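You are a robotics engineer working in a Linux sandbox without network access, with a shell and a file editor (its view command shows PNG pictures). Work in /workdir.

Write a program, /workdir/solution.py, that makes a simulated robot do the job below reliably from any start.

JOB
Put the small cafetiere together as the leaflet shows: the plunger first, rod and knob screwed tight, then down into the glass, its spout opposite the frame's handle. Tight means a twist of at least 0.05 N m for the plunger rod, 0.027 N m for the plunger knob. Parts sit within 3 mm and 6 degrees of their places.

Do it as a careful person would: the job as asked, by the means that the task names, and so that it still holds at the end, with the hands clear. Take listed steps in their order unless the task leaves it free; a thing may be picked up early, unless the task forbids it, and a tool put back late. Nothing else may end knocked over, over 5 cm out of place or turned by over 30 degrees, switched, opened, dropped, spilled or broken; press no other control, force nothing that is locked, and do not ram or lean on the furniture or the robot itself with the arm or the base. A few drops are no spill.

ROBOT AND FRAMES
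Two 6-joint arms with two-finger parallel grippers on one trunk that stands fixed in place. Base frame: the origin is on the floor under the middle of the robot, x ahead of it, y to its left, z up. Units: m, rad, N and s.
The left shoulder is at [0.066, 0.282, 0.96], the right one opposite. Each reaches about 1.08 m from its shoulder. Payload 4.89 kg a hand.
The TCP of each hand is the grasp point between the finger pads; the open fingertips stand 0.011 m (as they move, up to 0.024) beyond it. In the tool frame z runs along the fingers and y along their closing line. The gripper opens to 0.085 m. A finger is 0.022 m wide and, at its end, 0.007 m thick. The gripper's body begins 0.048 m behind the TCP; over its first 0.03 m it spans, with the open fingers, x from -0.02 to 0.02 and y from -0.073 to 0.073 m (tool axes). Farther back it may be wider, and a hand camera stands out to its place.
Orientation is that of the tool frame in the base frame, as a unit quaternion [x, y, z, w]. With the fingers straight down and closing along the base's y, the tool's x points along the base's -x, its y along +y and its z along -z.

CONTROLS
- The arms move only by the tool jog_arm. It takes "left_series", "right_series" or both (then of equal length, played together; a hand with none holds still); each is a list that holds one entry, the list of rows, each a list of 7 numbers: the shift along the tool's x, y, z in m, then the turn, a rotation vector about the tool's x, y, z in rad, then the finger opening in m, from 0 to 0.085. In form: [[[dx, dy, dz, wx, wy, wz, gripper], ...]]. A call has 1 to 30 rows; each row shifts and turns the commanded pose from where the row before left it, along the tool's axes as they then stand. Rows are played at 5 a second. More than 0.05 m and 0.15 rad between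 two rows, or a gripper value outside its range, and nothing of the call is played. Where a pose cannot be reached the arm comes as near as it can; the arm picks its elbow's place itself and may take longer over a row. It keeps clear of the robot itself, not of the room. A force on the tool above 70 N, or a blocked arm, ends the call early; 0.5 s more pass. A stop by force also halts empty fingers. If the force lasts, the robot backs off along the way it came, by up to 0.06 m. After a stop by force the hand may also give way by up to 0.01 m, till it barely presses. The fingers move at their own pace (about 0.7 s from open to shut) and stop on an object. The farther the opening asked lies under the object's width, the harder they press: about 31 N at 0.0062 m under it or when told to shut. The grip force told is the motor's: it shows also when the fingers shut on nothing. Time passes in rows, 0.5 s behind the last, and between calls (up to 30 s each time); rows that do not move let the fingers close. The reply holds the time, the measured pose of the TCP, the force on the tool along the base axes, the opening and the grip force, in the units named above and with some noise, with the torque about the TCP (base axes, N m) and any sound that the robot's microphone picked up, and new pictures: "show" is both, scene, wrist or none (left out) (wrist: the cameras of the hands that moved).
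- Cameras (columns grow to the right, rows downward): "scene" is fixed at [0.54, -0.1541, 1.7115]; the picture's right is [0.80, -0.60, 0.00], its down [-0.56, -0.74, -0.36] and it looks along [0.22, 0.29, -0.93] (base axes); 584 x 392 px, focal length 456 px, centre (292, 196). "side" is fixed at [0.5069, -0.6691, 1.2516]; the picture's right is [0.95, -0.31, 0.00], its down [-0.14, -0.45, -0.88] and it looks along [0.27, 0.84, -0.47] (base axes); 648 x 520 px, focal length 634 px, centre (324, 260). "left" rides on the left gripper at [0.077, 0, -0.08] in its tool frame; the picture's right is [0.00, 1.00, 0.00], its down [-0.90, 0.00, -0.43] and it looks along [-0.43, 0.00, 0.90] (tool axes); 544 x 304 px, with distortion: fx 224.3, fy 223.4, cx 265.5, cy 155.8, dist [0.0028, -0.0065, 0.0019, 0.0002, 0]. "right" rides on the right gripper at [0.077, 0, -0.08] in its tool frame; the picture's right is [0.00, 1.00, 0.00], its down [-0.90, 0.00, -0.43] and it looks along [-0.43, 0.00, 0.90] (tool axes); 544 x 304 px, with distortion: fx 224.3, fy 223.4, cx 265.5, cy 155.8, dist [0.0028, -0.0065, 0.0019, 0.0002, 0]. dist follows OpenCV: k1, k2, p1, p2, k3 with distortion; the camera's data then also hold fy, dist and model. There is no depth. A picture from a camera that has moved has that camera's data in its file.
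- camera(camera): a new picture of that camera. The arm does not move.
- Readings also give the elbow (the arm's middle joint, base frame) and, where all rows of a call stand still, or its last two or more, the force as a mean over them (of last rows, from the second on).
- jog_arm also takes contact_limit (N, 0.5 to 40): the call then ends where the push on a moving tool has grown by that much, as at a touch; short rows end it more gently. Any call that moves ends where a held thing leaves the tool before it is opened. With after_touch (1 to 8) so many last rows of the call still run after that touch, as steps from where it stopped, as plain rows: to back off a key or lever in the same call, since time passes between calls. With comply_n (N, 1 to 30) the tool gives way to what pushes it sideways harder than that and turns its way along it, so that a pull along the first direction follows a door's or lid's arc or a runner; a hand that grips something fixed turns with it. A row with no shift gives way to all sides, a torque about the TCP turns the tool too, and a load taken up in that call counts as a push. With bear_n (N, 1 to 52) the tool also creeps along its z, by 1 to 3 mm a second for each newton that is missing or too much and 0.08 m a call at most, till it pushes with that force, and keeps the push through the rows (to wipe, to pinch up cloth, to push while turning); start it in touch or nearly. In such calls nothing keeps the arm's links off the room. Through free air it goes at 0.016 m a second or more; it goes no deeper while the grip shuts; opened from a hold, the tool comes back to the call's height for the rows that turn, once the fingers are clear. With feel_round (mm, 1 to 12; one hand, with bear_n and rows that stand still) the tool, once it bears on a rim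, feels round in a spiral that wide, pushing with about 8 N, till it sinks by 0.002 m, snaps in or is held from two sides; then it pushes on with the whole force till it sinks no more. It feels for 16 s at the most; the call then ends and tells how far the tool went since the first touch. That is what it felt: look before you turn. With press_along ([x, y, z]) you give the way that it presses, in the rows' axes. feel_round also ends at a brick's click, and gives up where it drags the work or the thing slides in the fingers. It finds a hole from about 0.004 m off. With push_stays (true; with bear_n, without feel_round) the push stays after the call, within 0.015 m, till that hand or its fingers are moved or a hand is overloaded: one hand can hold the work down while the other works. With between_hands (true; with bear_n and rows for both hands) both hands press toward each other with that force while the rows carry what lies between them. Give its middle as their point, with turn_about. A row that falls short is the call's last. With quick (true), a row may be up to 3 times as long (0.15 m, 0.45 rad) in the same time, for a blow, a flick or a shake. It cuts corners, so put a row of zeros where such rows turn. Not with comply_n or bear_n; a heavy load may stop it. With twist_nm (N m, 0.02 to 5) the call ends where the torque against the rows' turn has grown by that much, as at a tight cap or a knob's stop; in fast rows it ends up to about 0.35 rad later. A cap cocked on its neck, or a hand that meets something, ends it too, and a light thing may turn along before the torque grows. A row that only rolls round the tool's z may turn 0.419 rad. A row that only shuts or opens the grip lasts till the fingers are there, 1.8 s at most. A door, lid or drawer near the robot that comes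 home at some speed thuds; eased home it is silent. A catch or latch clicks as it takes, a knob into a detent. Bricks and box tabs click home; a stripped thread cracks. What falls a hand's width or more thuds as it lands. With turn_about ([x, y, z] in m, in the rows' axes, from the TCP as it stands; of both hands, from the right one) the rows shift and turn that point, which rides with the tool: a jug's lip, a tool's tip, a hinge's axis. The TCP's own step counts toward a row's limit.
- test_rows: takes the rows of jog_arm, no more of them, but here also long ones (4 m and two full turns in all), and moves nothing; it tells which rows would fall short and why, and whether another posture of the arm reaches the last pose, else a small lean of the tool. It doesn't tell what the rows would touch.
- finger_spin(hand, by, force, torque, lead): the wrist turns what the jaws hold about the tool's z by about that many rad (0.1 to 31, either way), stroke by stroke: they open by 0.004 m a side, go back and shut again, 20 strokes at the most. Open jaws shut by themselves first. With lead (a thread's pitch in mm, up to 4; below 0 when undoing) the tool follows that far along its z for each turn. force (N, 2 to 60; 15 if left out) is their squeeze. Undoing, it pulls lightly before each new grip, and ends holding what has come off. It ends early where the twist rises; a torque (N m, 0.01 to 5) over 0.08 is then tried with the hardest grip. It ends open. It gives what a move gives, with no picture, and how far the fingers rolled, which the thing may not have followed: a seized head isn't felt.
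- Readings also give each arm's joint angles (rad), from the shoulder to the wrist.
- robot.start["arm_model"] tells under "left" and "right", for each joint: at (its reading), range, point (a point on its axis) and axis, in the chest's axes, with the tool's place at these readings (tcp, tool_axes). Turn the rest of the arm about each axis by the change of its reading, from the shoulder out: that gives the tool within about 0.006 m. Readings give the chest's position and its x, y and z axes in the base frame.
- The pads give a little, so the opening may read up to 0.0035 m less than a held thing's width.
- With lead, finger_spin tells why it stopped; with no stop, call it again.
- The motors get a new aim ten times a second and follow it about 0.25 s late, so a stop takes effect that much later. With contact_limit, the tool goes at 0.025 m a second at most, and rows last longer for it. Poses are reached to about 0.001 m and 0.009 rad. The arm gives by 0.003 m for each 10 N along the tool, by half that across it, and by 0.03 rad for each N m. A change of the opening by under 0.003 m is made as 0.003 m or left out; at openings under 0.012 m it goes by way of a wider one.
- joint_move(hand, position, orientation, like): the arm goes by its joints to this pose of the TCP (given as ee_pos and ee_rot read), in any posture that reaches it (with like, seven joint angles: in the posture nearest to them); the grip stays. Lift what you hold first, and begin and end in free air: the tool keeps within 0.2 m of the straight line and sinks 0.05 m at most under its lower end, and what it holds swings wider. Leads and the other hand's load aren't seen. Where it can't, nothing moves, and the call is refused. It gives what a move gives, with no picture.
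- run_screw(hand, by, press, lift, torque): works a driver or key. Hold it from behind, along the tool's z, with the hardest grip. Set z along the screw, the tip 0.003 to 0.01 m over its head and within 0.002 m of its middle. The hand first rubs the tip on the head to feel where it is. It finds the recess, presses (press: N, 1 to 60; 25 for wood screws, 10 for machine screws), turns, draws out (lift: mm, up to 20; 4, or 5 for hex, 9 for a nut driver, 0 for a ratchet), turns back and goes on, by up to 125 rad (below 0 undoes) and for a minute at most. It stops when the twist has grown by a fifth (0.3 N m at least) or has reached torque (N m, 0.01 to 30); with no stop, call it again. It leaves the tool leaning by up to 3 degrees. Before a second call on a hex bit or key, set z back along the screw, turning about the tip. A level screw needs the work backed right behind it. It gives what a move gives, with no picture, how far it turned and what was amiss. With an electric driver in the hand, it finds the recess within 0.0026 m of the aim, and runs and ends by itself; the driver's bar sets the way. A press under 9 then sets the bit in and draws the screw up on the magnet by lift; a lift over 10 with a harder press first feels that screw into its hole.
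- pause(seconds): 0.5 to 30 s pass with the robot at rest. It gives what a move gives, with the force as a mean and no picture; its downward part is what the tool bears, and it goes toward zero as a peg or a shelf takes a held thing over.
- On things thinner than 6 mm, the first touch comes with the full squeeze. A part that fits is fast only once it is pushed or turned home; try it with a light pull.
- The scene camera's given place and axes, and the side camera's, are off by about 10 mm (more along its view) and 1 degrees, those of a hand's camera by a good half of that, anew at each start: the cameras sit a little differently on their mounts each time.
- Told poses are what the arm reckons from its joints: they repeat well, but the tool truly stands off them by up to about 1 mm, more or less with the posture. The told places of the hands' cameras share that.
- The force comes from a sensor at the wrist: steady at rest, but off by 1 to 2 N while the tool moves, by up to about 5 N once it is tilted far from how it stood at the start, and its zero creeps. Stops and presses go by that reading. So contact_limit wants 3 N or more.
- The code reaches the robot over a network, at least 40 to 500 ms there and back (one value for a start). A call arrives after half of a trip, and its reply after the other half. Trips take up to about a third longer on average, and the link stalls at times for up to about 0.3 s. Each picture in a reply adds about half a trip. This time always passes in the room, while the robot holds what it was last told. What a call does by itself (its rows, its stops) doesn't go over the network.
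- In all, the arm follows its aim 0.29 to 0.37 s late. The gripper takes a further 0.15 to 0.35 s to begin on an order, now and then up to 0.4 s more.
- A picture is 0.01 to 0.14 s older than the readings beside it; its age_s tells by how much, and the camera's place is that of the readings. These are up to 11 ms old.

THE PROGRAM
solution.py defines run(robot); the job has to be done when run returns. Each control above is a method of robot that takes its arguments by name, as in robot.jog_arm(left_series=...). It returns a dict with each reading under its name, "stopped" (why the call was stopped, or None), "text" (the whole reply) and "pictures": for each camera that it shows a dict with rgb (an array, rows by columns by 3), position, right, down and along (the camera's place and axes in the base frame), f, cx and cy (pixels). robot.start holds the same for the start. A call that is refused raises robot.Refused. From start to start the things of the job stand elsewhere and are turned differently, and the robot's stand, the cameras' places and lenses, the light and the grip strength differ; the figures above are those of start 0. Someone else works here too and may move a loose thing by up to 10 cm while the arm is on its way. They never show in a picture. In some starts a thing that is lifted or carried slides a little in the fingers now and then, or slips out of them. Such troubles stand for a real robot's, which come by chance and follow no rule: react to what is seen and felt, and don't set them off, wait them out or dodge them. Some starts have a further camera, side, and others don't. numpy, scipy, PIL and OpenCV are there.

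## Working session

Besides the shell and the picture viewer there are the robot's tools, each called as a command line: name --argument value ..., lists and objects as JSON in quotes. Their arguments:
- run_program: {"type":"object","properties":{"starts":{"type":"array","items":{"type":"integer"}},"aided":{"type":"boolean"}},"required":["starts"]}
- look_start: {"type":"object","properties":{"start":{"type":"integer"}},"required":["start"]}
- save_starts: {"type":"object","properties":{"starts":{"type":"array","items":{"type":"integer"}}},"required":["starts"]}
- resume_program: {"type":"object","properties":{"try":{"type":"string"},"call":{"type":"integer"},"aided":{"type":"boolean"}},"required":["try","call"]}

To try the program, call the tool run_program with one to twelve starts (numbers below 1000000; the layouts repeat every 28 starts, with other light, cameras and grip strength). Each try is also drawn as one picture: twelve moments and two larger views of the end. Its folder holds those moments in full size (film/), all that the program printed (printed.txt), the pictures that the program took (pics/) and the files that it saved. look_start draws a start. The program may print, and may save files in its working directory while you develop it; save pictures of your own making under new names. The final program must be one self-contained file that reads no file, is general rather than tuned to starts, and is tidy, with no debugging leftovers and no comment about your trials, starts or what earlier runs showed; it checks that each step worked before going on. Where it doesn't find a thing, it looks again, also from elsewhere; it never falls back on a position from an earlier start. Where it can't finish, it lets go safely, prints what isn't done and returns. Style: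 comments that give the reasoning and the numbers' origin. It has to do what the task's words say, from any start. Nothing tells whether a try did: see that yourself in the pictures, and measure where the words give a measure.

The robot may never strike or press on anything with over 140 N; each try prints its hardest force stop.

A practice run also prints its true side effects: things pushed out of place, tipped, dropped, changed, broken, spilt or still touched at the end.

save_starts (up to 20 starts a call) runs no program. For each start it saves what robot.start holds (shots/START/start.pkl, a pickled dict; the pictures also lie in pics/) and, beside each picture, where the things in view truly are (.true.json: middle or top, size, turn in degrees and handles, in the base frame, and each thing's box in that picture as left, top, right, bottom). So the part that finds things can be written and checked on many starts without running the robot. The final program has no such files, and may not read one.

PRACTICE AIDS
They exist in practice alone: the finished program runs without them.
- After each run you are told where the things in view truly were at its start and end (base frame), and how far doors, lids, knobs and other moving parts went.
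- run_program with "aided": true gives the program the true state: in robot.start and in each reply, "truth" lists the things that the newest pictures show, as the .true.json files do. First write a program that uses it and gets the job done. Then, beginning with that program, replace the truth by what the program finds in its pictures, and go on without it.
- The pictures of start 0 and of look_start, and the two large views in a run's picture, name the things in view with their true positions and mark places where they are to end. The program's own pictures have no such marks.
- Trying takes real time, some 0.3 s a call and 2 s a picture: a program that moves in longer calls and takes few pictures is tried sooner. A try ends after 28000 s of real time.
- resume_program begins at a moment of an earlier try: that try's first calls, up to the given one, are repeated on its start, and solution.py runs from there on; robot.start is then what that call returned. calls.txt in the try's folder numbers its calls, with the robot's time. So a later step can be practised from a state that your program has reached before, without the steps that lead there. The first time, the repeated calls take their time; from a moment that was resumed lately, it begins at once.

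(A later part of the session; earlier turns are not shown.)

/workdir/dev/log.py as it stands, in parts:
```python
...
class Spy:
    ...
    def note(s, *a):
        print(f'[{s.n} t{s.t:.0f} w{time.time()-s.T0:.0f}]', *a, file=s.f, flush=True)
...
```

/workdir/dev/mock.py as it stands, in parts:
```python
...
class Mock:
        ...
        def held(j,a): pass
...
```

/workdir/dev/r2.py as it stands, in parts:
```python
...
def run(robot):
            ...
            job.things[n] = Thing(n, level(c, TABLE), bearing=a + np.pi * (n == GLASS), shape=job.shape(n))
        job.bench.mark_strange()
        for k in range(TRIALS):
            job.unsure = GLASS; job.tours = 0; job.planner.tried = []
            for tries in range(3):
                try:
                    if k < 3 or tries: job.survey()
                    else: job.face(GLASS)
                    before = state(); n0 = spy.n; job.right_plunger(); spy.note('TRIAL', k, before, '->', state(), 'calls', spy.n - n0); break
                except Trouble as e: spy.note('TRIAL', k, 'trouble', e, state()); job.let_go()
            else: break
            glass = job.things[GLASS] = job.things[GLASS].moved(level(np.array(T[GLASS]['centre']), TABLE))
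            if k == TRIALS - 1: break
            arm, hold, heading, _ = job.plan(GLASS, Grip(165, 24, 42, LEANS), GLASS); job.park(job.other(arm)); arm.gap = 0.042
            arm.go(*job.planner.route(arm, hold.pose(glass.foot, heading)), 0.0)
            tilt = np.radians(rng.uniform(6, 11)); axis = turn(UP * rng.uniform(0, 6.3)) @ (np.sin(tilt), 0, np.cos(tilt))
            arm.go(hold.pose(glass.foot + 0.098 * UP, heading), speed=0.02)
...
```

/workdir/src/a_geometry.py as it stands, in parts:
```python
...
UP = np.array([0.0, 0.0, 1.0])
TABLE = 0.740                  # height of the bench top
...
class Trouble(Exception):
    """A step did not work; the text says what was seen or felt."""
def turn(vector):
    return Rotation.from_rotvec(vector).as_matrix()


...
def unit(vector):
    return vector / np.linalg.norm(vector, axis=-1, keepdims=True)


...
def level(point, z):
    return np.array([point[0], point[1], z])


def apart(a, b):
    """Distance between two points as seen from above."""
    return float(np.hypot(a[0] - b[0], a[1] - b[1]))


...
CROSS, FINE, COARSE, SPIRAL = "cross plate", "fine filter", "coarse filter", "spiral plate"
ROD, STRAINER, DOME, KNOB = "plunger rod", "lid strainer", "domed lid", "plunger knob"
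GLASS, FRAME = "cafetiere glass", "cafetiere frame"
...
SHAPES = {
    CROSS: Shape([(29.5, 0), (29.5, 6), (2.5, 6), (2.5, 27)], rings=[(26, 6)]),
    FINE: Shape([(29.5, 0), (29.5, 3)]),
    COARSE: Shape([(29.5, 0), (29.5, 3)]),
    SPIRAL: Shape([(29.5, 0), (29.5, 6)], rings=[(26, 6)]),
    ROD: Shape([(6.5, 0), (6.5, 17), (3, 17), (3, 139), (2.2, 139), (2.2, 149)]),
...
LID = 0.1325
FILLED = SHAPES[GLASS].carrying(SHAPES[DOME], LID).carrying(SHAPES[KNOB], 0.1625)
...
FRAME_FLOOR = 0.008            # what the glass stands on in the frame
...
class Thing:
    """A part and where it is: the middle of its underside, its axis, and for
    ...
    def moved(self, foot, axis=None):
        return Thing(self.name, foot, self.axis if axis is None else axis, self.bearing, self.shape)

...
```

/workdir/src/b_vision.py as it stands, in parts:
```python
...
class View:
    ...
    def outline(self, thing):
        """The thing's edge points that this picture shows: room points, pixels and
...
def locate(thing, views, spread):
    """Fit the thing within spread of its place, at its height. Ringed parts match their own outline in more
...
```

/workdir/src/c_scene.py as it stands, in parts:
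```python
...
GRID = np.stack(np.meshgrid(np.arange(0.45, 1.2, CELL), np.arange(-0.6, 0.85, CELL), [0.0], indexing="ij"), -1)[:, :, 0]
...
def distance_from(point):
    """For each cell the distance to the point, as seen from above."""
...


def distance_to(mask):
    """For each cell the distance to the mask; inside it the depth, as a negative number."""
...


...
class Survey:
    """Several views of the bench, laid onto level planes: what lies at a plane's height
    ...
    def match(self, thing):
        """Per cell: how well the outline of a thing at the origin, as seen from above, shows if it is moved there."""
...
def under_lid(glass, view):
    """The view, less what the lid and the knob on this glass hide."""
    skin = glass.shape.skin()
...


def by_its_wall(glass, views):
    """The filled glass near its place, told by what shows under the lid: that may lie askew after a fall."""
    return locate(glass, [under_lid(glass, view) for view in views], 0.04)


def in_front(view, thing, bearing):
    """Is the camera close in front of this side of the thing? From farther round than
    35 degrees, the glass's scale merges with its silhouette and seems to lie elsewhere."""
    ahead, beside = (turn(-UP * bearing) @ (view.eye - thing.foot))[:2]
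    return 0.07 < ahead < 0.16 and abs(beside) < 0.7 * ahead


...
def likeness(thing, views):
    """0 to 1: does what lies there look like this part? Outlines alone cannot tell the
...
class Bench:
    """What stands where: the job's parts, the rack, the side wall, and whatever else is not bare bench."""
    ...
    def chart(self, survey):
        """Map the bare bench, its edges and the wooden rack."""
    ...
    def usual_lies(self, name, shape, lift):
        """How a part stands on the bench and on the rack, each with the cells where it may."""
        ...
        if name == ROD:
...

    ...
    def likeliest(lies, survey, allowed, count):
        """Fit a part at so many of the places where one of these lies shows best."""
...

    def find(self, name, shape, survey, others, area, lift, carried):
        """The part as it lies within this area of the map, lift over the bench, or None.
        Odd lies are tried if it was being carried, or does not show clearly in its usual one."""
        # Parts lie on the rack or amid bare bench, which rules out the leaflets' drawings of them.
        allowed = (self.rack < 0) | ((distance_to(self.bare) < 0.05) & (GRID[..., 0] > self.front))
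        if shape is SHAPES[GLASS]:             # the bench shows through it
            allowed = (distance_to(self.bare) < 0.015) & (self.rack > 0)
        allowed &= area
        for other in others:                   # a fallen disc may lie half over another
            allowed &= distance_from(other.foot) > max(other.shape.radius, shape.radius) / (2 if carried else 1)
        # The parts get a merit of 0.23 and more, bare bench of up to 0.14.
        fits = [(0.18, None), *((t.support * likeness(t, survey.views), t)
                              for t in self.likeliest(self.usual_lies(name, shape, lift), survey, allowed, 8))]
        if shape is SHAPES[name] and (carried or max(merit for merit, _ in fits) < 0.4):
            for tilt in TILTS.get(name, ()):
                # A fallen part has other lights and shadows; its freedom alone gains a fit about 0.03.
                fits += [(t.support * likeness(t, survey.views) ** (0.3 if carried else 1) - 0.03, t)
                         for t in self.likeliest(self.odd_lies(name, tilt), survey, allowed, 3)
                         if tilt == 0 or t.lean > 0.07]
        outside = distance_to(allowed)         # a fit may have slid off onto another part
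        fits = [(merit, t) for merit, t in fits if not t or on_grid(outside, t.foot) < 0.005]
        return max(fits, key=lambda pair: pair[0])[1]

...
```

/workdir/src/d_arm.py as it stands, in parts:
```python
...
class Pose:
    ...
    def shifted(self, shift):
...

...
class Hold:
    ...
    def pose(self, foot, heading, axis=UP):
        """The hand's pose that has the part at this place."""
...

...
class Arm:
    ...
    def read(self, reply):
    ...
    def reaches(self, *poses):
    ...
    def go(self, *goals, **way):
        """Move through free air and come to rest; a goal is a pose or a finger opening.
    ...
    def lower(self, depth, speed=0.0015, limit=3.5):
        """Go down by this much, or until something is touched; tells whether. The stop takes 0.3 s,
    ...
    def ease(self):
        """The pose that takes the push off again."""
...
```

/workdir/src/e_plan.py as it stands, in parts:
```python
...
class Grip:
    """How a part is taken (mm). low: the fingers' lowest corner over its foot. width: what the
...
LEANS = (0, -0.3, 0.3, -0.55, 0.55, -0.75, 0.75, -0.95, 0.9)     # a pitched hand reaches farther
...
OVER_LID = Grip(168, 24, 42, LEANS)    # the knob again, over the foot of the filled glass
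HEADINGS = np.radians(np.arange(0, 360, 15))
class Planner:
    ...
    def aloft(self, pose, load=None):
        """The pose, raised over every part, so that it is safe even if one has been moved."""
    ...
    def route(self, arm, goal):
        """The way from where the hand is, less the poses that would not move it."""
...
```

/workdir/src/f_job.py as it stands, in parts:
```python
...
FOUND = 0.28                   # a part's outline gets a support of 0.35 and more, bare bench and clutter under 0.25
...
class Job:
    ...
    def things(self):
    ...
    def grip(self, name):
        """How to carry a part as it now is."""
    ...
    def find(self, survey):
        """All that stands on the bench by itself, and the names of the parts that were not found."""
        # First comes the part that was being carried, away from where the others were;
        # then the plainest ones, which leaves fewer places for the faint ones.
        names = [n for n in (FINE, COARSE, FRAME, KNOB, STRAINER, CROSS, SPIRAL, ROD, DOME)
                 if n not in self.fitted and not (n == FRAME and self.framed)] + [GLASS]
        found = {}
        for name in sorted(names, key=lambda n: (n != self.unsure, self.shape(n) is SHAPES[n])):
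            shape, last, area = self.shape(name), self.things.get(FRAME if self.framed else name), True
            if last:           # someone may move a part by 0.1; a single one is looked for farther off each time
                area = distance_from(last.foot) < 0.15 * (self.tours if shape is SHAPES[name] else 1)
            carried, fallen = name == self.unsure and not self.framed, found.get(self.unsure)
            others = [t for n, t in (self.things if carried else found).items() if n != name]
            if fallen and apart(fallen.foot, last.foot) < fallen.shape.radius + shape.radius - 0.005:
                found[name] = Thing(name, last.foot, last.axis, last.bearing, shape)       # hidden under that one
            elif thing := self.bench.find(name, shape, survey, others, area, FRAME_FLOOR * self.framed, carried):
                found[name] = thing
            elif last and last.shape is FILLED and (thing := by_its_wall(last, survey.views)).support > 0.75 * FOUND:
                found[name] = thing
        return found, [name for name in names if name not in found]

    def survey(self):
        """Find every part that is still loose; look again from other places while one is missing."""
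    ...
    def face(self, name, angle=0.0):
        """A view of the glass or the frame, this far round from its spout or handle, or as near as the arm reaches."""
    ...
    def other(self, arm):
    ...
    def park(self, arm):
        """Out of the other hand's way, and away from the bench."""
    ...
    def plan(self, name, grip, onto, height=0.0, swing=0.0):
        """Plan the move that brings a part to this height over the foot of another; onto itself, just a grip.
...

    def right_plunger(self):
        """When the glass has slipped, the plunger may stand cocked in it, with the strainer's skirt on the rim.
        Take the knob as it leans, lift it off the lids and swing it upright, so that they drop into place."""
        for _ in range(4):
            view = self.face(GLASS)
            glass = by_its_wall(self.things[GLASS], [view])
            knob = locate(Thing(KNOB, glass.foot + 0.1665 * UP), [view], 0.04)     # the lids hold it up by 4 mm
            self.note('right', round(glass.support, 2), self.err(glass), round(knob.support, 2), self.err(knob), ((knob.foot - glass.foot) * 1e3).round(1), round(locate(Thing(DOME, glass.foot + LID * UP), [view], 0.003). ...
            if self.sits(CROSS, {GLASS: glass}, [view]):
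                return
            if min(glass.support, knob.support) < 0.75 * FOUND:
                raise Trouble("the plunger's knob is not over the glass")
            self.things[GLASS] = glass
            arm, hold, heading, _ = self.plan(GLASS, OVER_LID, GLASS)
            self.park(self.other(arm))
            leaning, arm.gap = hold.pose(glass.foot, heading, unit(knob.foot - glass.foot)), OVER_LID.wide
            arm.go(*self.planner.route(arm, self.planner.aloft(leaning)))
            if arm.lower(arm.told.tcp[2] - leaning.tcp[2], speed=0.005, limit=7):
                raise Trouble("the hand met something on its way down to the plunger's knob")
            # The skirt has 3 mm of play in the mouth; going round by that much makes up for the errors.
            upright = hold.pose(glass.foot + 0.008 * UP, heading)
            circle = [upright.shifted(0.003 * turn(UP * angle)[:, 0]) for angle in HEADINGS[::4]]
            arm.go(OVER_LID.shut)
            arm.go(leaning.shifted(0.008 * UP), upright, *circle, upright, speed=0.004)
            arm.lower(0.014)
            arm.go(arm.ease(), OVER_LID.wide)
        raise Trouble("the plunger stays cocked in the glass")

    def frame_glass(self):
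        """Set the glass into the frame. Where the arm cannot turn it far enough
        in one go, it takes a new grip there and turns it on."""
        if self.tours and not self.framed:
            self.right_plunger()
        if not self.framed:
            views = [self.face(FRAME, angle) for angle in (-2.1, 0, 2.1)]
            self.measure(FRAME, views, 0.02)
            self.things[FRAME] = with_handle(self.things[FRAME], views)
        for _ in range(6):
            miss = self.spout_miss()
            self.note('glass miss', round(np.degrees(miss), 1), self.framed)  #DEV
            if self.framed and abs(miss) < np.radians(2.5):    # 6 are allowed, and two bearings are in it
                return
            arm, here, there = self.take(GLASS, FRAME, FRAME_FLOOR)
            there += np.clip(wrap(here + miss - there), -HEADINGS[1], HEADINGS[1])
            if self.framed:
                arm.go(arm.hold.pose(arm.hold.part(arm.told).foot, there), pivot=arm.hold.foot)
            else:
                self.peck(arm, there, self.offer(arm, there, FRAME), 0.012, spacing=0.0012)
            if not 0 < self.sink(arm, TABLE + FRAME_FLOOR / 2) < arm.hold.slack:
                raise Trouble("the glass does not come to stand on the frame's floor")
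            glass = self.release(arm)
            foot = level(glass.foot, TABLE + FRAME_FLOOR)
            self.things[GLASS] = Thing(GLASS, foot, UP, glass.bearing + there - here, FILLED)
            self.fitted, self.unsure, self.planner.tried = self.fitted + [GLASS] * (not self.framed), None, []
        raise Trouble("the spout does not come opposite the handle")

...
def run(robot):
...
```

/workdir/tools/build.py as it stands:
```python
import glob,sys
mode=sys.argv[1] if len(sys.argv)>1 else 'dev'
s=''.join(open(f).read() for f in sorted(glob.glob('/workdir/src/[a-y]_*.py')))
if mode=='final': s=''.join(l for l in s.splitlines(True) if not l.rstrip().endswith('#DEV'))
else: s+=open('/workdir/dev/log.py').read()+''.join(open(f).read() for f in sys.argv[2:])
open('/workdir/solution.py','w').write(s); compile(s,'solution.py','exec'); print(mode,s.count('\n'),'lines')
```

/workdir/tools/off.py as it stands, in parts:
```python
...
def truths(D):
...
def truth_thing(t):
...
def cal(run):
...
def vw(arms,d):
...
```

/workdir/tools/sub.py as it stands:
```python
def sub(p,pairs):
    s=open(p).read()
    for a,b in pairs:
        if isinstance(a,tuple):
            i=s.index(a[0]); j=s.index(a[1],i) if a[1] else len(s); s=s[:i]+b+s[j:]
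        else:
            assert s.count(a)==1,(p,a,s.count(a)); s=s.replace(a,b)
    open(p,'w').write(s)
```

```bash
cd /workdir && grep -h "TRIAL\|\] right\|survey\|Trace" runs/032_start209/log.txt | cut -c1-220
```

```text
[15 t970 w38] survey [] cafetiereg[-1.1 -1.3  0. ]0.32 cafetieref[-2.1 -2.   0. ]0.21
[18 t983 w45] right 0.45 [0.5 0.2 0. ] 0.34 [-1.6  0.4 -0.5] [ 19.9  -2.9 166.5] 0.11
[26 t1004 w99] right 0.46 [ 0.4 -0.5  0. ] 0.32 [-3.8  1.7  4.5] [ -4.2   2.2 166.5] 0.38
[26 t1004 w99] TRIAL 0 off 22 knob z 0.921 tilt 8 dome z 0.898 glass [0.785, 0.181] t0 -> off 0 knob z 0.913 tilt 0 dome z 0.884 glass [0.784, 0.182] t0 calls 11
[38 t1039 w163] survey [] cafetiereg[-0.6 -0.7  0. ]0.45 cafetieref[-2.2 -1.6  0. ]0.21
[41 t1052 w171] right 0.54 [0.7 0.2 0. ] 0.34 [ 0.6  0.5 -1.5] [-13.1  -9.7 166.5] 0.09
[49 t1075 w223] right 0.48 [0.1 0.  0. ] 0.31 [-5.6 -0.3  4.5] [ -4.7  -0.3 166.5] 0.41
[49 t1075 w223] TRIAL 1 off 16 knob z 0.921 tilt 6 dome z 0.897 glass [0.785, 0.18] t0 -> off 1 knob z 0.913 tilt 0 dome z 0.884 glass [0.786, 0.18] t0 calls 11
[61 t1109 w285] survey [] cafetiereg[-1.2  0.1  0. ]0.40 cafetieref[-0.2 -1.6  0. ]0.20
[64 t1122 w294] right 0.5 [0.4 0.1 0. ] 0.3 [-4.5 -1.2  4.5] [ -6.   -0.4 166.5] 0.41
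[64 t1122 w294] TRIAL 2 off 1 knob z 0.913 tilt 0 dome z 0.884 glass [0.785, 0.18] t0 -> off 1 knob z 0.913 tilt 0 dome z 0.884 glass [0.785, 0.18] t0 calls 3
[75 t1147 w341] right 0.46 [ 0.1 -0.7  0. ] 0.55 [ 0.4  0.1 -1.5] [  3.2   9.8 166.5] 0.11
[83 t1167 w393] right 0.46 [0.8 0.3 0. ] 0.31 [-4.4 -0.9  4.5] [ -5.2  -0.3 166.5] 0.41
[83 t1167 w393] TRIAL 3 off 9 knob z 0.92 tilt 3 dome z 0.896 glass [0.785, 0.181] t0 -> off 1 knob z 0.913 tilt 0 dome z 0.884 glass [0.784, 0.179] t0 calls 10
[94 t1191 w440] right 0.48 [0.8 0.7 0. ] 0.67 [ 6.1 -0.8 -5.5] [ 20.3  -4.5 166.5] 0.11
[102 t1213 w487] right 0.5 [0.5 0.1 0. ] 0.27 [-3.9 -1.3  4.5] [ -4.4  -0.4 166.5] 0.45
[102 t1213 w487] TRIAL 4 off 15 knob z 0.925 tilt 5 dome z 0.897 glass [0.784, 0.179] t0 -> off 1 knob z 0.913 tilt 0 dome z 0.884 glass [0.783, 0.177] t0 calls 10
[113 t1236 w530] right 0.62 [-0.5  0.1  0. ] 0.47 [ 6.2 -1.6 -4.5] [  7.7 -18.7 166.5] 0.1
[121 t1258 w586] right 0.5 [ 0.1 -0.3  0. ] 0.28 [-5.  -0.7  4.5] [ -5.1  -0.4 166.5] 0.44
[121 t1258 w586] TRIAL 5 off 17 knob z 0.924 tilt 6 dome z 0.897 glass [0.783, 0.177] t0 -> off 0 knob z 0.913 tilt 0 dome z 0.884 glass [0.781, 0.178] t0 calls 10
[132 t1282 w632] right 0.52 [ 1.  -0.3  0. ] 0.31 [-3.8 -0.8  4.5] [ -4.8  -0.4 166.5] 0.42
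[132 t1282 w632] TRIAL 6 off 0 knob z 0.913 tilt 0 dome z 0.884 glass [0.781, 0.177] t0 -> off 0 knob z 0.913 tilt 0 dome z 0.884 glass [0.781, 0.177] t0 calls 2
[143 t1306 w687] right 0.56 [0.9 0.5 0. ] 0.48 [ 1.9 -0.9 -1.5] [ -5.  -11.3 166.5] 0.11
[151 t1327 w737] right 0.52 [0.5 0.1 0. ] 0.31 [-3.8  1.   4.5] [ -4.3   1.9 166.5] 0.43
[151 t1327 w737] TRIAL 7 off 12 knob z 0.92 tilt 4 dome z 0.897 glass [0.778, 0.176] t0 -> off 1 knob z 0.913 tilt 0 dome z 0.884 glass [0.78, 0.175] t0 calls 10
[162 t1351 w785] right 0.48 [ 0.1 -1.3  0. ] 0.65 [ 6.4  0.1 -5.5] [ 14.3  12.3 166.5] 0.08
[170 t1373 w843] right 0.53 [0.5 0.4 0. ] 0.29 [-5.3  0.5  4.5] [-5.700e+00  1.000e-01  1.665e+02] 0.43
[170 t1373 w843] TRIAL 8 off 14 knob z 0.924 tilt 5 dome z 0.897 glass [0.78, 0.175] t0 -> off 0 knob z 0.913 tilt 0 dome z 0.884 glass [0.779, 0.173] t0 calls 10
[181 t1398 w897] right 0.56 [ 0.2 -0.2  0. ] 0.32 [-1.4  0.9 -1.5] [ -3.6  -7.8 166.5] 0.15
[189 t1419 w947] right 0.53 [0.4 0.2 0. ] 0.26 [-5.1 -1.   4.5] [ -4.5  -0.2 166.5] 0.45
[189 t1419 w947] TRIAL 9 off 9 knob z 0.92 tilt 3 dome z 0.896 glass [0.776, 0.174] t0 -> off 1 knob z 0.913 tilt 0 dome z 0.884 glass [0.774, 0.172] t0 calls 10
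```

```bash
cd /workdir && cat > dev/k3.py <<'E'
exec(open('/workdir/tools/off.py').read())
def one(run):
    try: L=open(run+'/log.txt').read().splitlines()
    except OSError: return
    ns=[int(m[1]) for l in L if (m:=re.match(r'\[(\d+) [^]]*\] glass miss \S+ False',l))]
    if not ns: return
    arms,D=cal(run); n=ns[0]
    if n not in D or 'truth' not in D[n]: return
    T=truths([(k,d) for k,d in D.items() if k<=n]); v=vw(arms,D[n]); g=truth_thing(T[GLASS])
    b=by_its_wall(Thing(GLASS,level(g.foot+[0.002,-0.001,0],TABLE),shape=FILLED),[v])
    ld=locate(Thing(DOME,b.foot+LID*UP),[v],0.003); kn=locate(Thing(KNOB,b.foot+0.1665*UP),[v],0.04)
    return run[5:],round(b.support,2),round(apart(b.foot,g.foot)*1e3,1),round(ld.support,2),round(kn.support,2),round(apart(v.eye,g.foot),3),round(v.outline(ld)[3],2)
if __name__=='__main__':
    from multiprocessing import Pool
    R=[r for r in Pool(2).map(one,sorted(glob.glob('runs/02[02347]_*')+glob.glob('runs/019_*')),1) if r]
    print(len(R))
    for k,name,sg in((1,'wall sup',1),(2,'err',-1),(3,'lid',1),(4,'knob',1)): print(name,*sorted(R,key=lambda r:sg*r[k])[:6],sep='\n  ')
E
OMP_NUM_THREADS=1 timeout 570 python dev/k3.py
```

```text
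66
wall sup
  ('023_start152', 0.42, 1.3, 0.35, 0.31, 0.116, np.float64(0.87))
  ('022_start149', 0.44, 1.0, 0.45, 0.27, 0.114, np.float64(0.93))
  ('027_start208', 0.46, 2.0, 0.43, 0.37, 0.118, np.float64(0.84))
  ('023_start163', 0.48, 0.2, 0.57, 0.4, 0.066, np.float64(1.0))
  ('027_start203', 0.48, 1.3, 0.4, 0.25, 0.119, np.float64(0.93))
  ('019_start59', 0.49, 1.1, 0.3, 0.26, 0.116, np.float64(0.86))
err
  ('022_start151', 0.58, 2.7, 0.36, 0.24, 0.113, np.float64(0.91))
  ('020_start109', 0.58, 2.5, 0.44, 0.33, 0.115, np.float64(0.9))
  ('022_start140', 0.5, 2.2, 0.53, 0.29, 0.079, np.float64(1.0))
  ('022_start141', 0.62, 2.2, 0.41, 0.34, 0.119, np.float64(0.85))
  ('024_start169', 0.68, 2.2, 0.46, 0.29, 0.123, np.float64(0.9))
  ('024_start171', 0.6, 2.2, 0.43, 0.37, 0.122, np.float64(0.86))
lid
  ('019_start72', 0.52, 0.7, 0.29, 0.25, 0.115, np.float64(0.82))
  ('019_start59', 0.49, 1.1, 0.3, 0.26, 0.116, np.float64(0.86))
  ('022_start142', 0.55, 0.5, 0.31, 0.29, 0.118, np.float64(0.89))
  ('019_start67', 0.54, 2.0, 0.32, 0.29, 0.12, np.float64(0.87))
  ('022_start144', 0.62, 0.9, 0.32, 0.29, 0.117, np.float64(0.87))
  ('019_start63', 0.58, 1.0, 0.34, 0.3, 0.115, np.float64(0.85))
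knob
  ('023_start161', 0.58, 1.9, 0.55, 0.0, 0.121, np.float64(0.68))
  ('019_start79', 0.63, 1.0, 0.36, 0.19, 0.114, np.float64(0.91))
  ('023_start158', 0.59, 1.8, 0.36, 0.22, 0.111, np.float64(0.93))
  ('027_start207', 0.62, 0.9, 0.39, 0.22, 0.113, np.float64(0.89))
  ('019_start71', 0.52, 1.9, 0.43, 0.24, 0.116, np.float64(0.9))
  ('020_start110', 0.58, 1.6, 0.4, 0.24, 0.11, np.float64(0.88))
```

```bash
cd /workdir && python - <<'E'
exec(open('tools/sub.py').read())
sub('src/f_job.py',[(("    def right_plunger(self):","    def frame_glass(self):"),'''    def right_plunger(self, glass, knob):
        """Take the knob as it leans, lift it off the lids and swing it upright, so that they drop into the mouth."""
        self.things[GLASS], grip = glass, OVER_LID
        arm, hold, heading, _ = self.plan(GLASS, grip, GLASS)
        self.park(self.other(arm))
        leaning, arm.gap = hold.pose(glass.foot, heading, unit(knob.foot - glass.foot)), grip.wide
        arm.go(*self.planner.route(arm, self.planner.aloft(leaning)))
        if arm.lower(arm.told.tcp[2] - leaning.tcp[2], speed=0.005, limit=7):
            raise Trouble("the fingers met something on their way down to the plunger's knob")
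        arm.go(grip.shut)
        # The strainer's skirt has 3 mm of play in the mouth; going round by that much makes up for the errors.
        upright = hold.pose(glass.foot + 0.008 * UP, heading)
        circle = [upright.shifted(0.003 * turn(UP * angle)[:, 0]) for angle in HEADINGS[::4]]
        arm.go(leaning.shifted(0.008 * UP), upright, *circle, upright, speed=0.004)
        arm.lower(0.014)
        arm.go(arm.ease(), grip.wide)

    def seat_lids(self):
        """After a slip of the glass, the plunger may stand cocked in it, with the strainer's skirt on the rim."""
        for angle in (0, 2.1, -2.1, 1, -1):
            view = self.face(GLASS, angle)
            glass = by_its_wall(self.things[GLASS], [view])
            lid = locate(Thing(DOME, glass.foot + LID * UP), [view], 0.003)
            knob = locate(Thing(KNOB, glass.foot + 0.1665 * UP), [view], 0.04)     # askew, the lids raise it by 4 mm
            self.note('right', round(glass.support, 2), self.err(glass), round(knob.support, 2), self.err(knob), ((knob.foot - glass.foot) * 1e3).round(1), round(lid.support, 2))  #DEV
            if glass.support > FOUND and lid.support > 0.22:   # 0.29 and more if it lies in its place, else up to 0.15
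                return
            if min(glass.support, knob.support) > FOUND:
                self.right_plunger(glass, knob)
        raise Trouble("the lid does not lie in its place on the glass")

'''),
("            self.right_plunger()\n","            self.seat_lids()\n")])
sub('dev/r2.py',[("job.right_plunger()","job.seat_lids()")])
E
python - <<'E'
import glob,re,collections
R=collections.defaultdict(list)
for f in sorted(glob.glob('/workdir/runs/0[12]*_start*/log.txt')):
    run=f.split('/')[-2]
    if int(run[:3])<19: continue
    S=[l for l in open(f) if re.match(r'\[\d+ [^]]*\] survey',l)]
    if not S: continue
    l=S[0]
    if 'survey []' not in l: print(run,l[:90].strip())
    for m in re.finditer(r'([a-z ]{9,10})(\[[^]]*\]|None)(0\.\d\d)',l): R[m[1].strip()].append((float(m[3]),run[9:]+'/'+str(int(run[9:])%28)))
for k,v in R.items(): print(k,len(v),sorted(v)[:6])
E
```

```text
020_start104 [4 t10 w54] survey ['domed lid'] fine filtr[ 0.  -1.7  0. ]0.56 coarse fit[ 0.3 -1.1  0. ]
020_start108 [4 t10 w59] survey ['plunger rod'] fine filtr[-0.3  0.6  0. ]0.59 coarse fit[-1.1  0.8  0.
021_start118 [4 t9 w36] survey ['cafetiere glass'] fine filtr[0.5 0.1 0. ]0.52 coarse fit[0.2 0.4 0. ]0
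fine filtr 102 [(0.49, '192/24'), (0.49, '97/13'), (0.5, '165/25'), (0.52, '118/6'), (0.52, '127/15'), (0.52, '72/16')]
coarse fit 102 [(0.47, '158/18'), (0.47, '66/10'), (0.47, '72/16'), (0.47, '86/2'), (0.48, '157/17'), (0.48, '195/27')]
cafetieref 102 [(0.19, '209/13'), (0.23, '72/16'), (0.24, '118/6'), (0.25, '157/17'), (0.26, '160/20'), (0.27, '79/23')]
plunger ko 102 [(0.46, '72/16'), (0.48, '144/4'), (0.48, '158/18'), (0.5, '110/26'), (0.5, '149/9'), (0.5, '157/17')]
lid straie 102 [(0.31, '206/10'), (0.33, '118/6'), (0.34, '59/3'), (0.34, '72/16'), (0.36, '149/9'), (0.36, '157/17')]
cross plae 102 [(0.33, '72/16'), (0.34, '157/17'), (0.36, '210/14'), (0.36, '85/1'), (0.37, '67/11'), (0.37, '71/15')]
spiral plt 102 [(0.35, '175/7'), (0.35, '192/24'), (0.36, '165/25'), (0.37, '109/25'), (0.38, '97/13'), (0.39, '63/7')]
plunger rd 101 [(0.28, '72/16'), (0.29, '104/20'), (0.3, '195/27'), (0.31, '127/15'), (0.33, '157/17'), (0.34, '167/27')]
domed lid 101 [(0.37, '72/16'), (0.37, '97/13'), (0.39, '209/13'), (0.41, '198/2'), (0.42, '110/26'), (0.42, '144/4')]
cafetiereg 101 [(0.22, '158/18'), (0.23, '142/2'), (0.24, '110/26'), (0.24, '150/10'), (0.25, '170/2'), (0.25, '198/2')]
```

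```bash
cd /workdir && cat > dev/k4.py <<'E'
# true and best false merits of frame and glass in first surveys
exec(open('/workdir/tools/off.py').read())
def one(run):
    try: arms,D=cal(run)
    except Exception: return
    if not all(k in D and 'truth' in D[k] for k in (1,2,3,4)): return
    T=truths([(k,d) for k,d in D.items() if k<=4]); sv=Survey([arms[h].view(D[n]) for h in arms for n in (1,2,3,4)]); b=Bench(); b.chart(sv); out=[run[5:]]
    for name in (FRAME,GLASS):
        shape=SHAPES[name]; tr=truth_thing(T[name])
        allowed=(b.rack<0)|((distance_to(b.bare)<0.05)&(GRID[...,0]>b.front))
        if name==GLASS:
            allowed=(distance_to(b.bare)<0.015)&(b.rack>0)
        for o in ((FINE,COARSE) if name==FRAME else [n for n in SHAPES if n!=GLASS]):
            allowed&=distance_from(truth_thing(T[o]).foot)>max(SHAPES[o].radius,shape.radius)
        F=[(t.support*likeness(t,sv.views),t) for t in b.likeliest(b.usual_lies(name,shape,0),sv,allowed,8)]
        out+=[round(max([m for m,t in F if apart(t.foot,tr.foot)<0.008],default=0),2),round(max([m for m,t in F if apart(t.foot,tr.foot)>0.04],default=0),2)]
    return out
if __name__=='__main__':
    from multiprocessing import Pool
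    R=[r for r in Pool(2).map(one,sorted(glob.glob('runs/02[2347]_*')+glob.glob('runs/019_*')),1) if r]
    print(len(R))
    for k,name,sg in((1,'frame true',1),(2,'frame false',-1),(3,'glass true',1),(4,'glass false',-1)): print(name,[(r[0][9:],float(r[k])) for r in sorted(R,key=lambda r:sg*r[k])[:7]])
E
OMP_NUM_THREADS=1 timeout 575 python dev/k4.py
```

```text
60
frame true [('209', 0.19), ('72', 0.23), ('157', 0.25), ('160', 0.26), ('79', 0.27), ('153', 0.28), ('174', 0.28)]
frame false [('66', 0.15), ('206', 0.15), ('141', 0.14), ('146', 0.14), ('149', 0.14), ('150', 0.14), ('161', 0.14)]
glass true [('158', 0.22), ('142', 0.23), ('72', 0.24), ('150', 0.24), ('170', 0.25), ('149', 0.26), ('203', 0.26)]
glass false [('144', 0.14), ('164', 0.13), ('208', 0.13), ('141', 0.12), ('68', 0.11), ('166', 0.1), ('64', 0.09)]
```

```bash
cd /workdir && python - <<'E'
exec(open('tools/sub.py').read())
sub('src/c_scene.py',[('''    def find(self, name, shape, survey, others, area, lift, carried):
        """The part as it lies within this area of the map, lift over the bench, or None.
        Odd lies are tried if it was being carried, or does not show clearly in its usual one."""''',
'''    def find(self, name, shape, survey, others, area, lift, carried, least):
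        """The part as it lies within this area of the map, lift over the bench, or None if no fit has the least
        merit. Odd lies are tried if it was being carried, or does not show clearly in its usual one."""'''),
('''        # The parts get a merit of 0.23 and more, bare bench of up to 0.14.
        fits = [(0.18, None), *((t.support * likeness(t, survey.views), t)
                              for t in self.likeliest(self.usual_lies(name, shape, lift), survey, allowed, 8))]''',
'''        fits = [(least, None), *((t.support * likeness(t, survey.views), t)
                                 for t in self.likeliest(self.usual_lies(name, shape, lift), survey, allowed, 8))]''')])
sub('src/f_job.py',[('''        found = {}
        for name in sorted(names''','''        # The parts get a merit of 0.19 and more, clutter up to 0.15. Grainy cameras lower both, so the
        # first survey asks for less with each look; a close look checks every part before it is touched.
        found, least = {}, 0.18 if self.things else max(0.19 - 0.01 * self.tours, 0.13)
        for name in sorted(names'''),
('''            carried, fallen = name == self.unsure and not self.framed, found.get(self.unsure)
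''','''            carried, fallen = name == self.unsure and not self.framed, found.get(self.unsure)
            lift = FRAME_FLOOR * self.framed
'''),
("others, area, FRAME_FLOOR * self.framed, carried):","others, area, lift, carried, least):")])
E
cat > dev/emu2.py <<'E'

# ---- development only: cock the plunger once before the glass is framed, to exercise the recovery
_frame_glass = Job.frame_glass
def _emu2(self):
    if getattr(self, 'emu', 0): return _frame_glass(self)
    self.emu = 1; glass = self.things[GLASS]; rng = np.random.default_rng(int(self.robot.start['pictures']['left']['rgb'].sum()))
    arm, hold, heading, _ = self.plan(GLASS, Grip(165, 24, 42, LEANS), GLASS); self.park(self.other(arm)); arm.gap = 0.042
    arm.go(*self.planner.route(arm, hold.pose(glass.foot, heading)), 0.0)
    for _ in range(30):
        tilt = np.radians(rng.uniform(8, 11)); axis = turn(UP * rng.uniform(0, 6.3)) @ (np.sin(tilt), 0, np.cos(tilt))
        if arm.reaches(hold.pose(glass.foot + 0.098 * UP, heading), hold.pose(glass.foot + 0.098 * UP, heading, axis)):
            arm.go(hold.pose(glass.foot + 0.098 * UP, heading), speed=0.02)
            arm.go(hold.pose(glass.foot + 0.098 * UP - 0.004 * level(axis, 0), heading, axis), speed=0.004)
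            arm.go(hold.pose(glass.foot + 0.08 * UP, heading, axis), speed=0.004)
            arm.go(hold.pose(glass.foot + 0.012 * UP, heading, unit(UP + (axis - UP) * rng.uniform(0.6, 1))), speed=0.006)
            break
    arm.go(0.042); arm.go(arm.told.shifted(0.04 * UP)); self.unsure = GLASS
    raise Trouble('EMU cocked')
Job.frame_glass = _emu2
E
grep -n "bench.find\|\.find(" dev/mock.py dev/faults.py dev/y1.py dev/u8.py | head; cat dev/faults.py | head -60
```

```text
# control-flow test: oracle perception, random faults
exec(open('/workdir/dev/mock.py').read().split("def one(s)")[0])
ALL=ORDER+[CROSS,GLASS]
def one(code):
    seed,s=divmod(code,1000); rng=np.random.default_rng(code); P=lambda p:rng.random()<p
    d=pickle.load(open(f'shots/{s}/start.pkl' if s<28 else sorted(glob.glob(f'runs/*_start{s}/v000.pkl'))[-1],'rb')); out=[]; B=pickle.load(open(f'/tmp/bench_{s}.pkl','rb'))
    W={n:t.moved(t.foot) for n,t in B.things.items()}; F=[]
    for n,t in W.items(): t.shape=SHAPES[n]
    class M(Mock):
        def jog_arm(m,**k):
            r=Mock.jog_arm(m,**k)
            for h,a in m.arms.items():
                if a.hold and m.width.get(h) and h+'_series' in k and a.gap<m.width[h] and P(.012):
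                    n=a.hold.thing.name; m.width[h]=0; r[h+'_opening']=m.r[h+'_opening']=a.gap; r['stopped']='left the tool'; out.append(f'[drop {n[-6:]}]')
                    p=a.hold.part(m.P[h]); land(n,p,True)
            return r
    def base(n): return W[{CROSS:GLASS,GLASS:FRAME}.get(n,CROSS)]
    def land(n,p,fell=False,turned=0):
        if len(F)<9 and n==ALL[len(F)] and apart(p.foot,base(n).foot)<.006 or n==GLASS and GLASS in F:
            if n not in F: F.append(n)
            if n==GLASS: W[n]=W[n].moved(level(W[FRAME].foot,TABLE+FRAME_FLOOR)).facing(W[n].bearing+turned)
        elif not fell and apart(p.foot,W[n].foot)>.01: W[n]=W[n].moved(level(p.foot,TABLE),UP).twisted(np.r_[np.zeros(5),turned])
        elif fell: job.fellback=n
    rb=M(d); rb.shut=False; rb.step=''
    class BB(Bench):
        def chart(b,sv): b.__dict__.update({k:v for k,v in B.__dict__.items() if k in('front','wall','bare','rack')})
        def mark_strange(b): b.strange=B.strange
        def find(b,name,shape,survey,others,area,lift,carried):
            t=W[name]
            if name in F and name!=GLASS or name==GLASS and ((GLASS in F)!=(lift>0) or (CROSS in F)!=(shape is FILLED) and P(.5)) or P(.02): return None
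            if area is not True and not on_grid(area,t.foot) and getattr(job,'fellback',None)!=name: return None
            return Thing(name,t.foot,t.axis,None,shape)
    class J(Job):
        def note(j,*a):
            if a[0]=='STEP': rb.step=a[1]
            if a[0]=='TROUBLE' and os.environ.get('TB') and os.environ['TB'] in str(a[1]): traceback.print_exc(limit=-5); builtins.print([(x.name,x.told.tcp,x.told.tool[:,2],x.posture(x.told)[:3]) for x in j.arms],{n:(t.foot,t.axis) for n,t in j.things.items()}); pickle.dump((j.bench.__dict__,[x.told for x in j.arms]),open('/tmp/fault.pkl','wb')); raise KeyError
            if a[0]=='TROUBLE': out.append(f'!{rb.step[-14:]}: {str(a[1])[:44]}')
        def err(j,t): return 0
        def extra(j,t): return False
        def inhand(j,a): pass
        def sits(j,n,things,views):
            things[{CROSS:GLASS,GLASS:GLASS}.get(n,CROSS)]
            return n in F and not P(.15)
        def held(j,a): pass
        def bearings(j): pass
        def look_round(j,*a): pass
        def measure(j,name,views,spread):
            if P(.03) or apart(j.things[name].foot,W[name].foot)>.02: raise Trouble(f'{name} not there')
        def peck(j,arm,heading,meeting,depth,spacing=0.001,threaded=False):
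            if P(.03): raise Trouble('no go')
            return Job.peck(j,arm,heading,meeting,depth,spacing)
        def grasp(j,arm,hold,heading,grip):
            rb.width[arm.name]=grip.width; rb.shut=False; return Job.grasp(j,arm,hold,heading,grip)
        def release(j,arm):
            R=arm.pose.tool@arm.hold.origin.tool.T; land(arm.hold.thing.name,arm.hold.part(arm.pose),False,np.arctan2(R[1,0],R[0,0])); return Job.release(j,arm)
    globals().update(calibrate=lambda v:None,with_handle=lambda f,v:f.facing(W[FRAME].bearing),mark=lambda g,v:(W[g.name].bearing,1),handle_bearing=lambda *a:W[FRAME].bearing,
        spout_bearing=lambda g,v:W[GLASS].bearing if in_front(v,g,W[GLASS].bearing) else None)
    job=J(rb); job.bench=BB(); job.planner=Planner(job.arms,job.bench); rb.arms={a.name:a for a in job.arms}
    Arm.press=lambda *a:None; J.sink=lambda j,a,f:Job.sink(j,a,f)+.004
    import builtins; globals()['print']=lambda *a,**k:None
```

```bash
cd /workdir && python - <<'E'
exec(open('tools/sub.py').read())
sub('src/c_scene.py',[(("def by_its_wall(","def in_front("),'''def by_its_wall(foot, views):
    """The filled glass near this place, told by what shows under the lid: after a fall that may lie askew."""
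    glass = Thing(GLASS, foot, shape=FILLED)
    return locate(glass, [under_lid(glass, view) for view in views], 0.04)


''')])
sub('src/f_job.py',[('''            elif last and last.shape is FILLED and (thing := by_its_wall(last, survey.views)).support > 0.75 * FOUND:
''','''            elif shape is FILLED and not lift and (thing := by_its_wall(last.foot, survey.views)).support > 0.21:
'''),
("by_its_wall(self.things[GLASS], [view])","by_its_wall(self.things[GLASS].foot, [view])"),
("self.things[GLASS], grip = glass, OVER_LID","self.things[GLASS].foot, grip = glass.foot, OVER_LID")])
sub('dev/faults.py',[("lift,carried):","lift,carried,least):"),("        def held(j,a): pass\n","        def held(j,a): pass\n        def seat_lids(j):\n            if P(.5): g=j.things[GLASS]; j.right_plunger(g,g.moved(g.foot+[.012,-.01,.1665]))\n"),
("globals().update(calibrate","globals().update(by_its_wall=lambda f,v:Thing(GLASS,f),calibrate")])
E
ls /tmp/bench_* 2>/dev/null | wc -l; OMP_NUM_THREADS=1 timeout 100 python dev/mock.py 0 13 24 | cut -c1-200; OMP_NUM_THREADS=1 timeout 420 python dev/faults.py 0 1 | cut -c1-170 | tail -32
```

```text
70
0 t653 n301 p66 cpu10 SHIFT(cross plate 0.08) cropl:l-0 finfi:r-0 coafi:r-0 spipl:l-0 pluro:r0.18 lidst:r0.55 domli:r0.55 plukn:l-0 cropl:l-0.3 <nospout> cafgl:l0.95
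13 t690 n317 p70 cpu12 SHIFT(cross plate 0.18) cropl:l-0.55 finfi:r-0 coafi:r-0 spipl:l-0 pluro:r0.35 lidst:l0.55 domli:l-0.95 plukn:l-0 cropl:l-0 cafgl:l0.8 cafgl:l0.95 <nospout>
24 t660 n301 p66 cpu11 SHIFT(cross plate 0.16) cropl:l-0 finfi:r0.2 coafi:r0.2 spipl:r0.2 pluro:r0.55 lidst:l0.55 domli:l0.55 plukn:l-0 cropl:l-0.75 <glass 0.4 0.02> <nospout> cafgl:r0.95
140 ok 5
141 ok 12
145 ok 5
149 ok 5
146 ok 16
101 ok 2
46 ok 6
104 ok 7
97 ok 8
108 ok 0
105 ok 9
27 ok 8
144 ok 2
98 ok 6
142 ok 4
143 ok 8
147 ok 8
148 ok 2
150 ok 4
124 ok 5
151 ok 12
127 ok 10
72 ok 7
131 ok 4
78 ok 4
79 ok 8
109 ok 12
110 ok 3
```

```bash
cd /workdir && python tools/build.py dev dev/emu2.py && awk 'length>120' src/*.py | grep -v "#DEV"; pgrep -af python | grep -v versions
```

```text
dev 1978 lines
```

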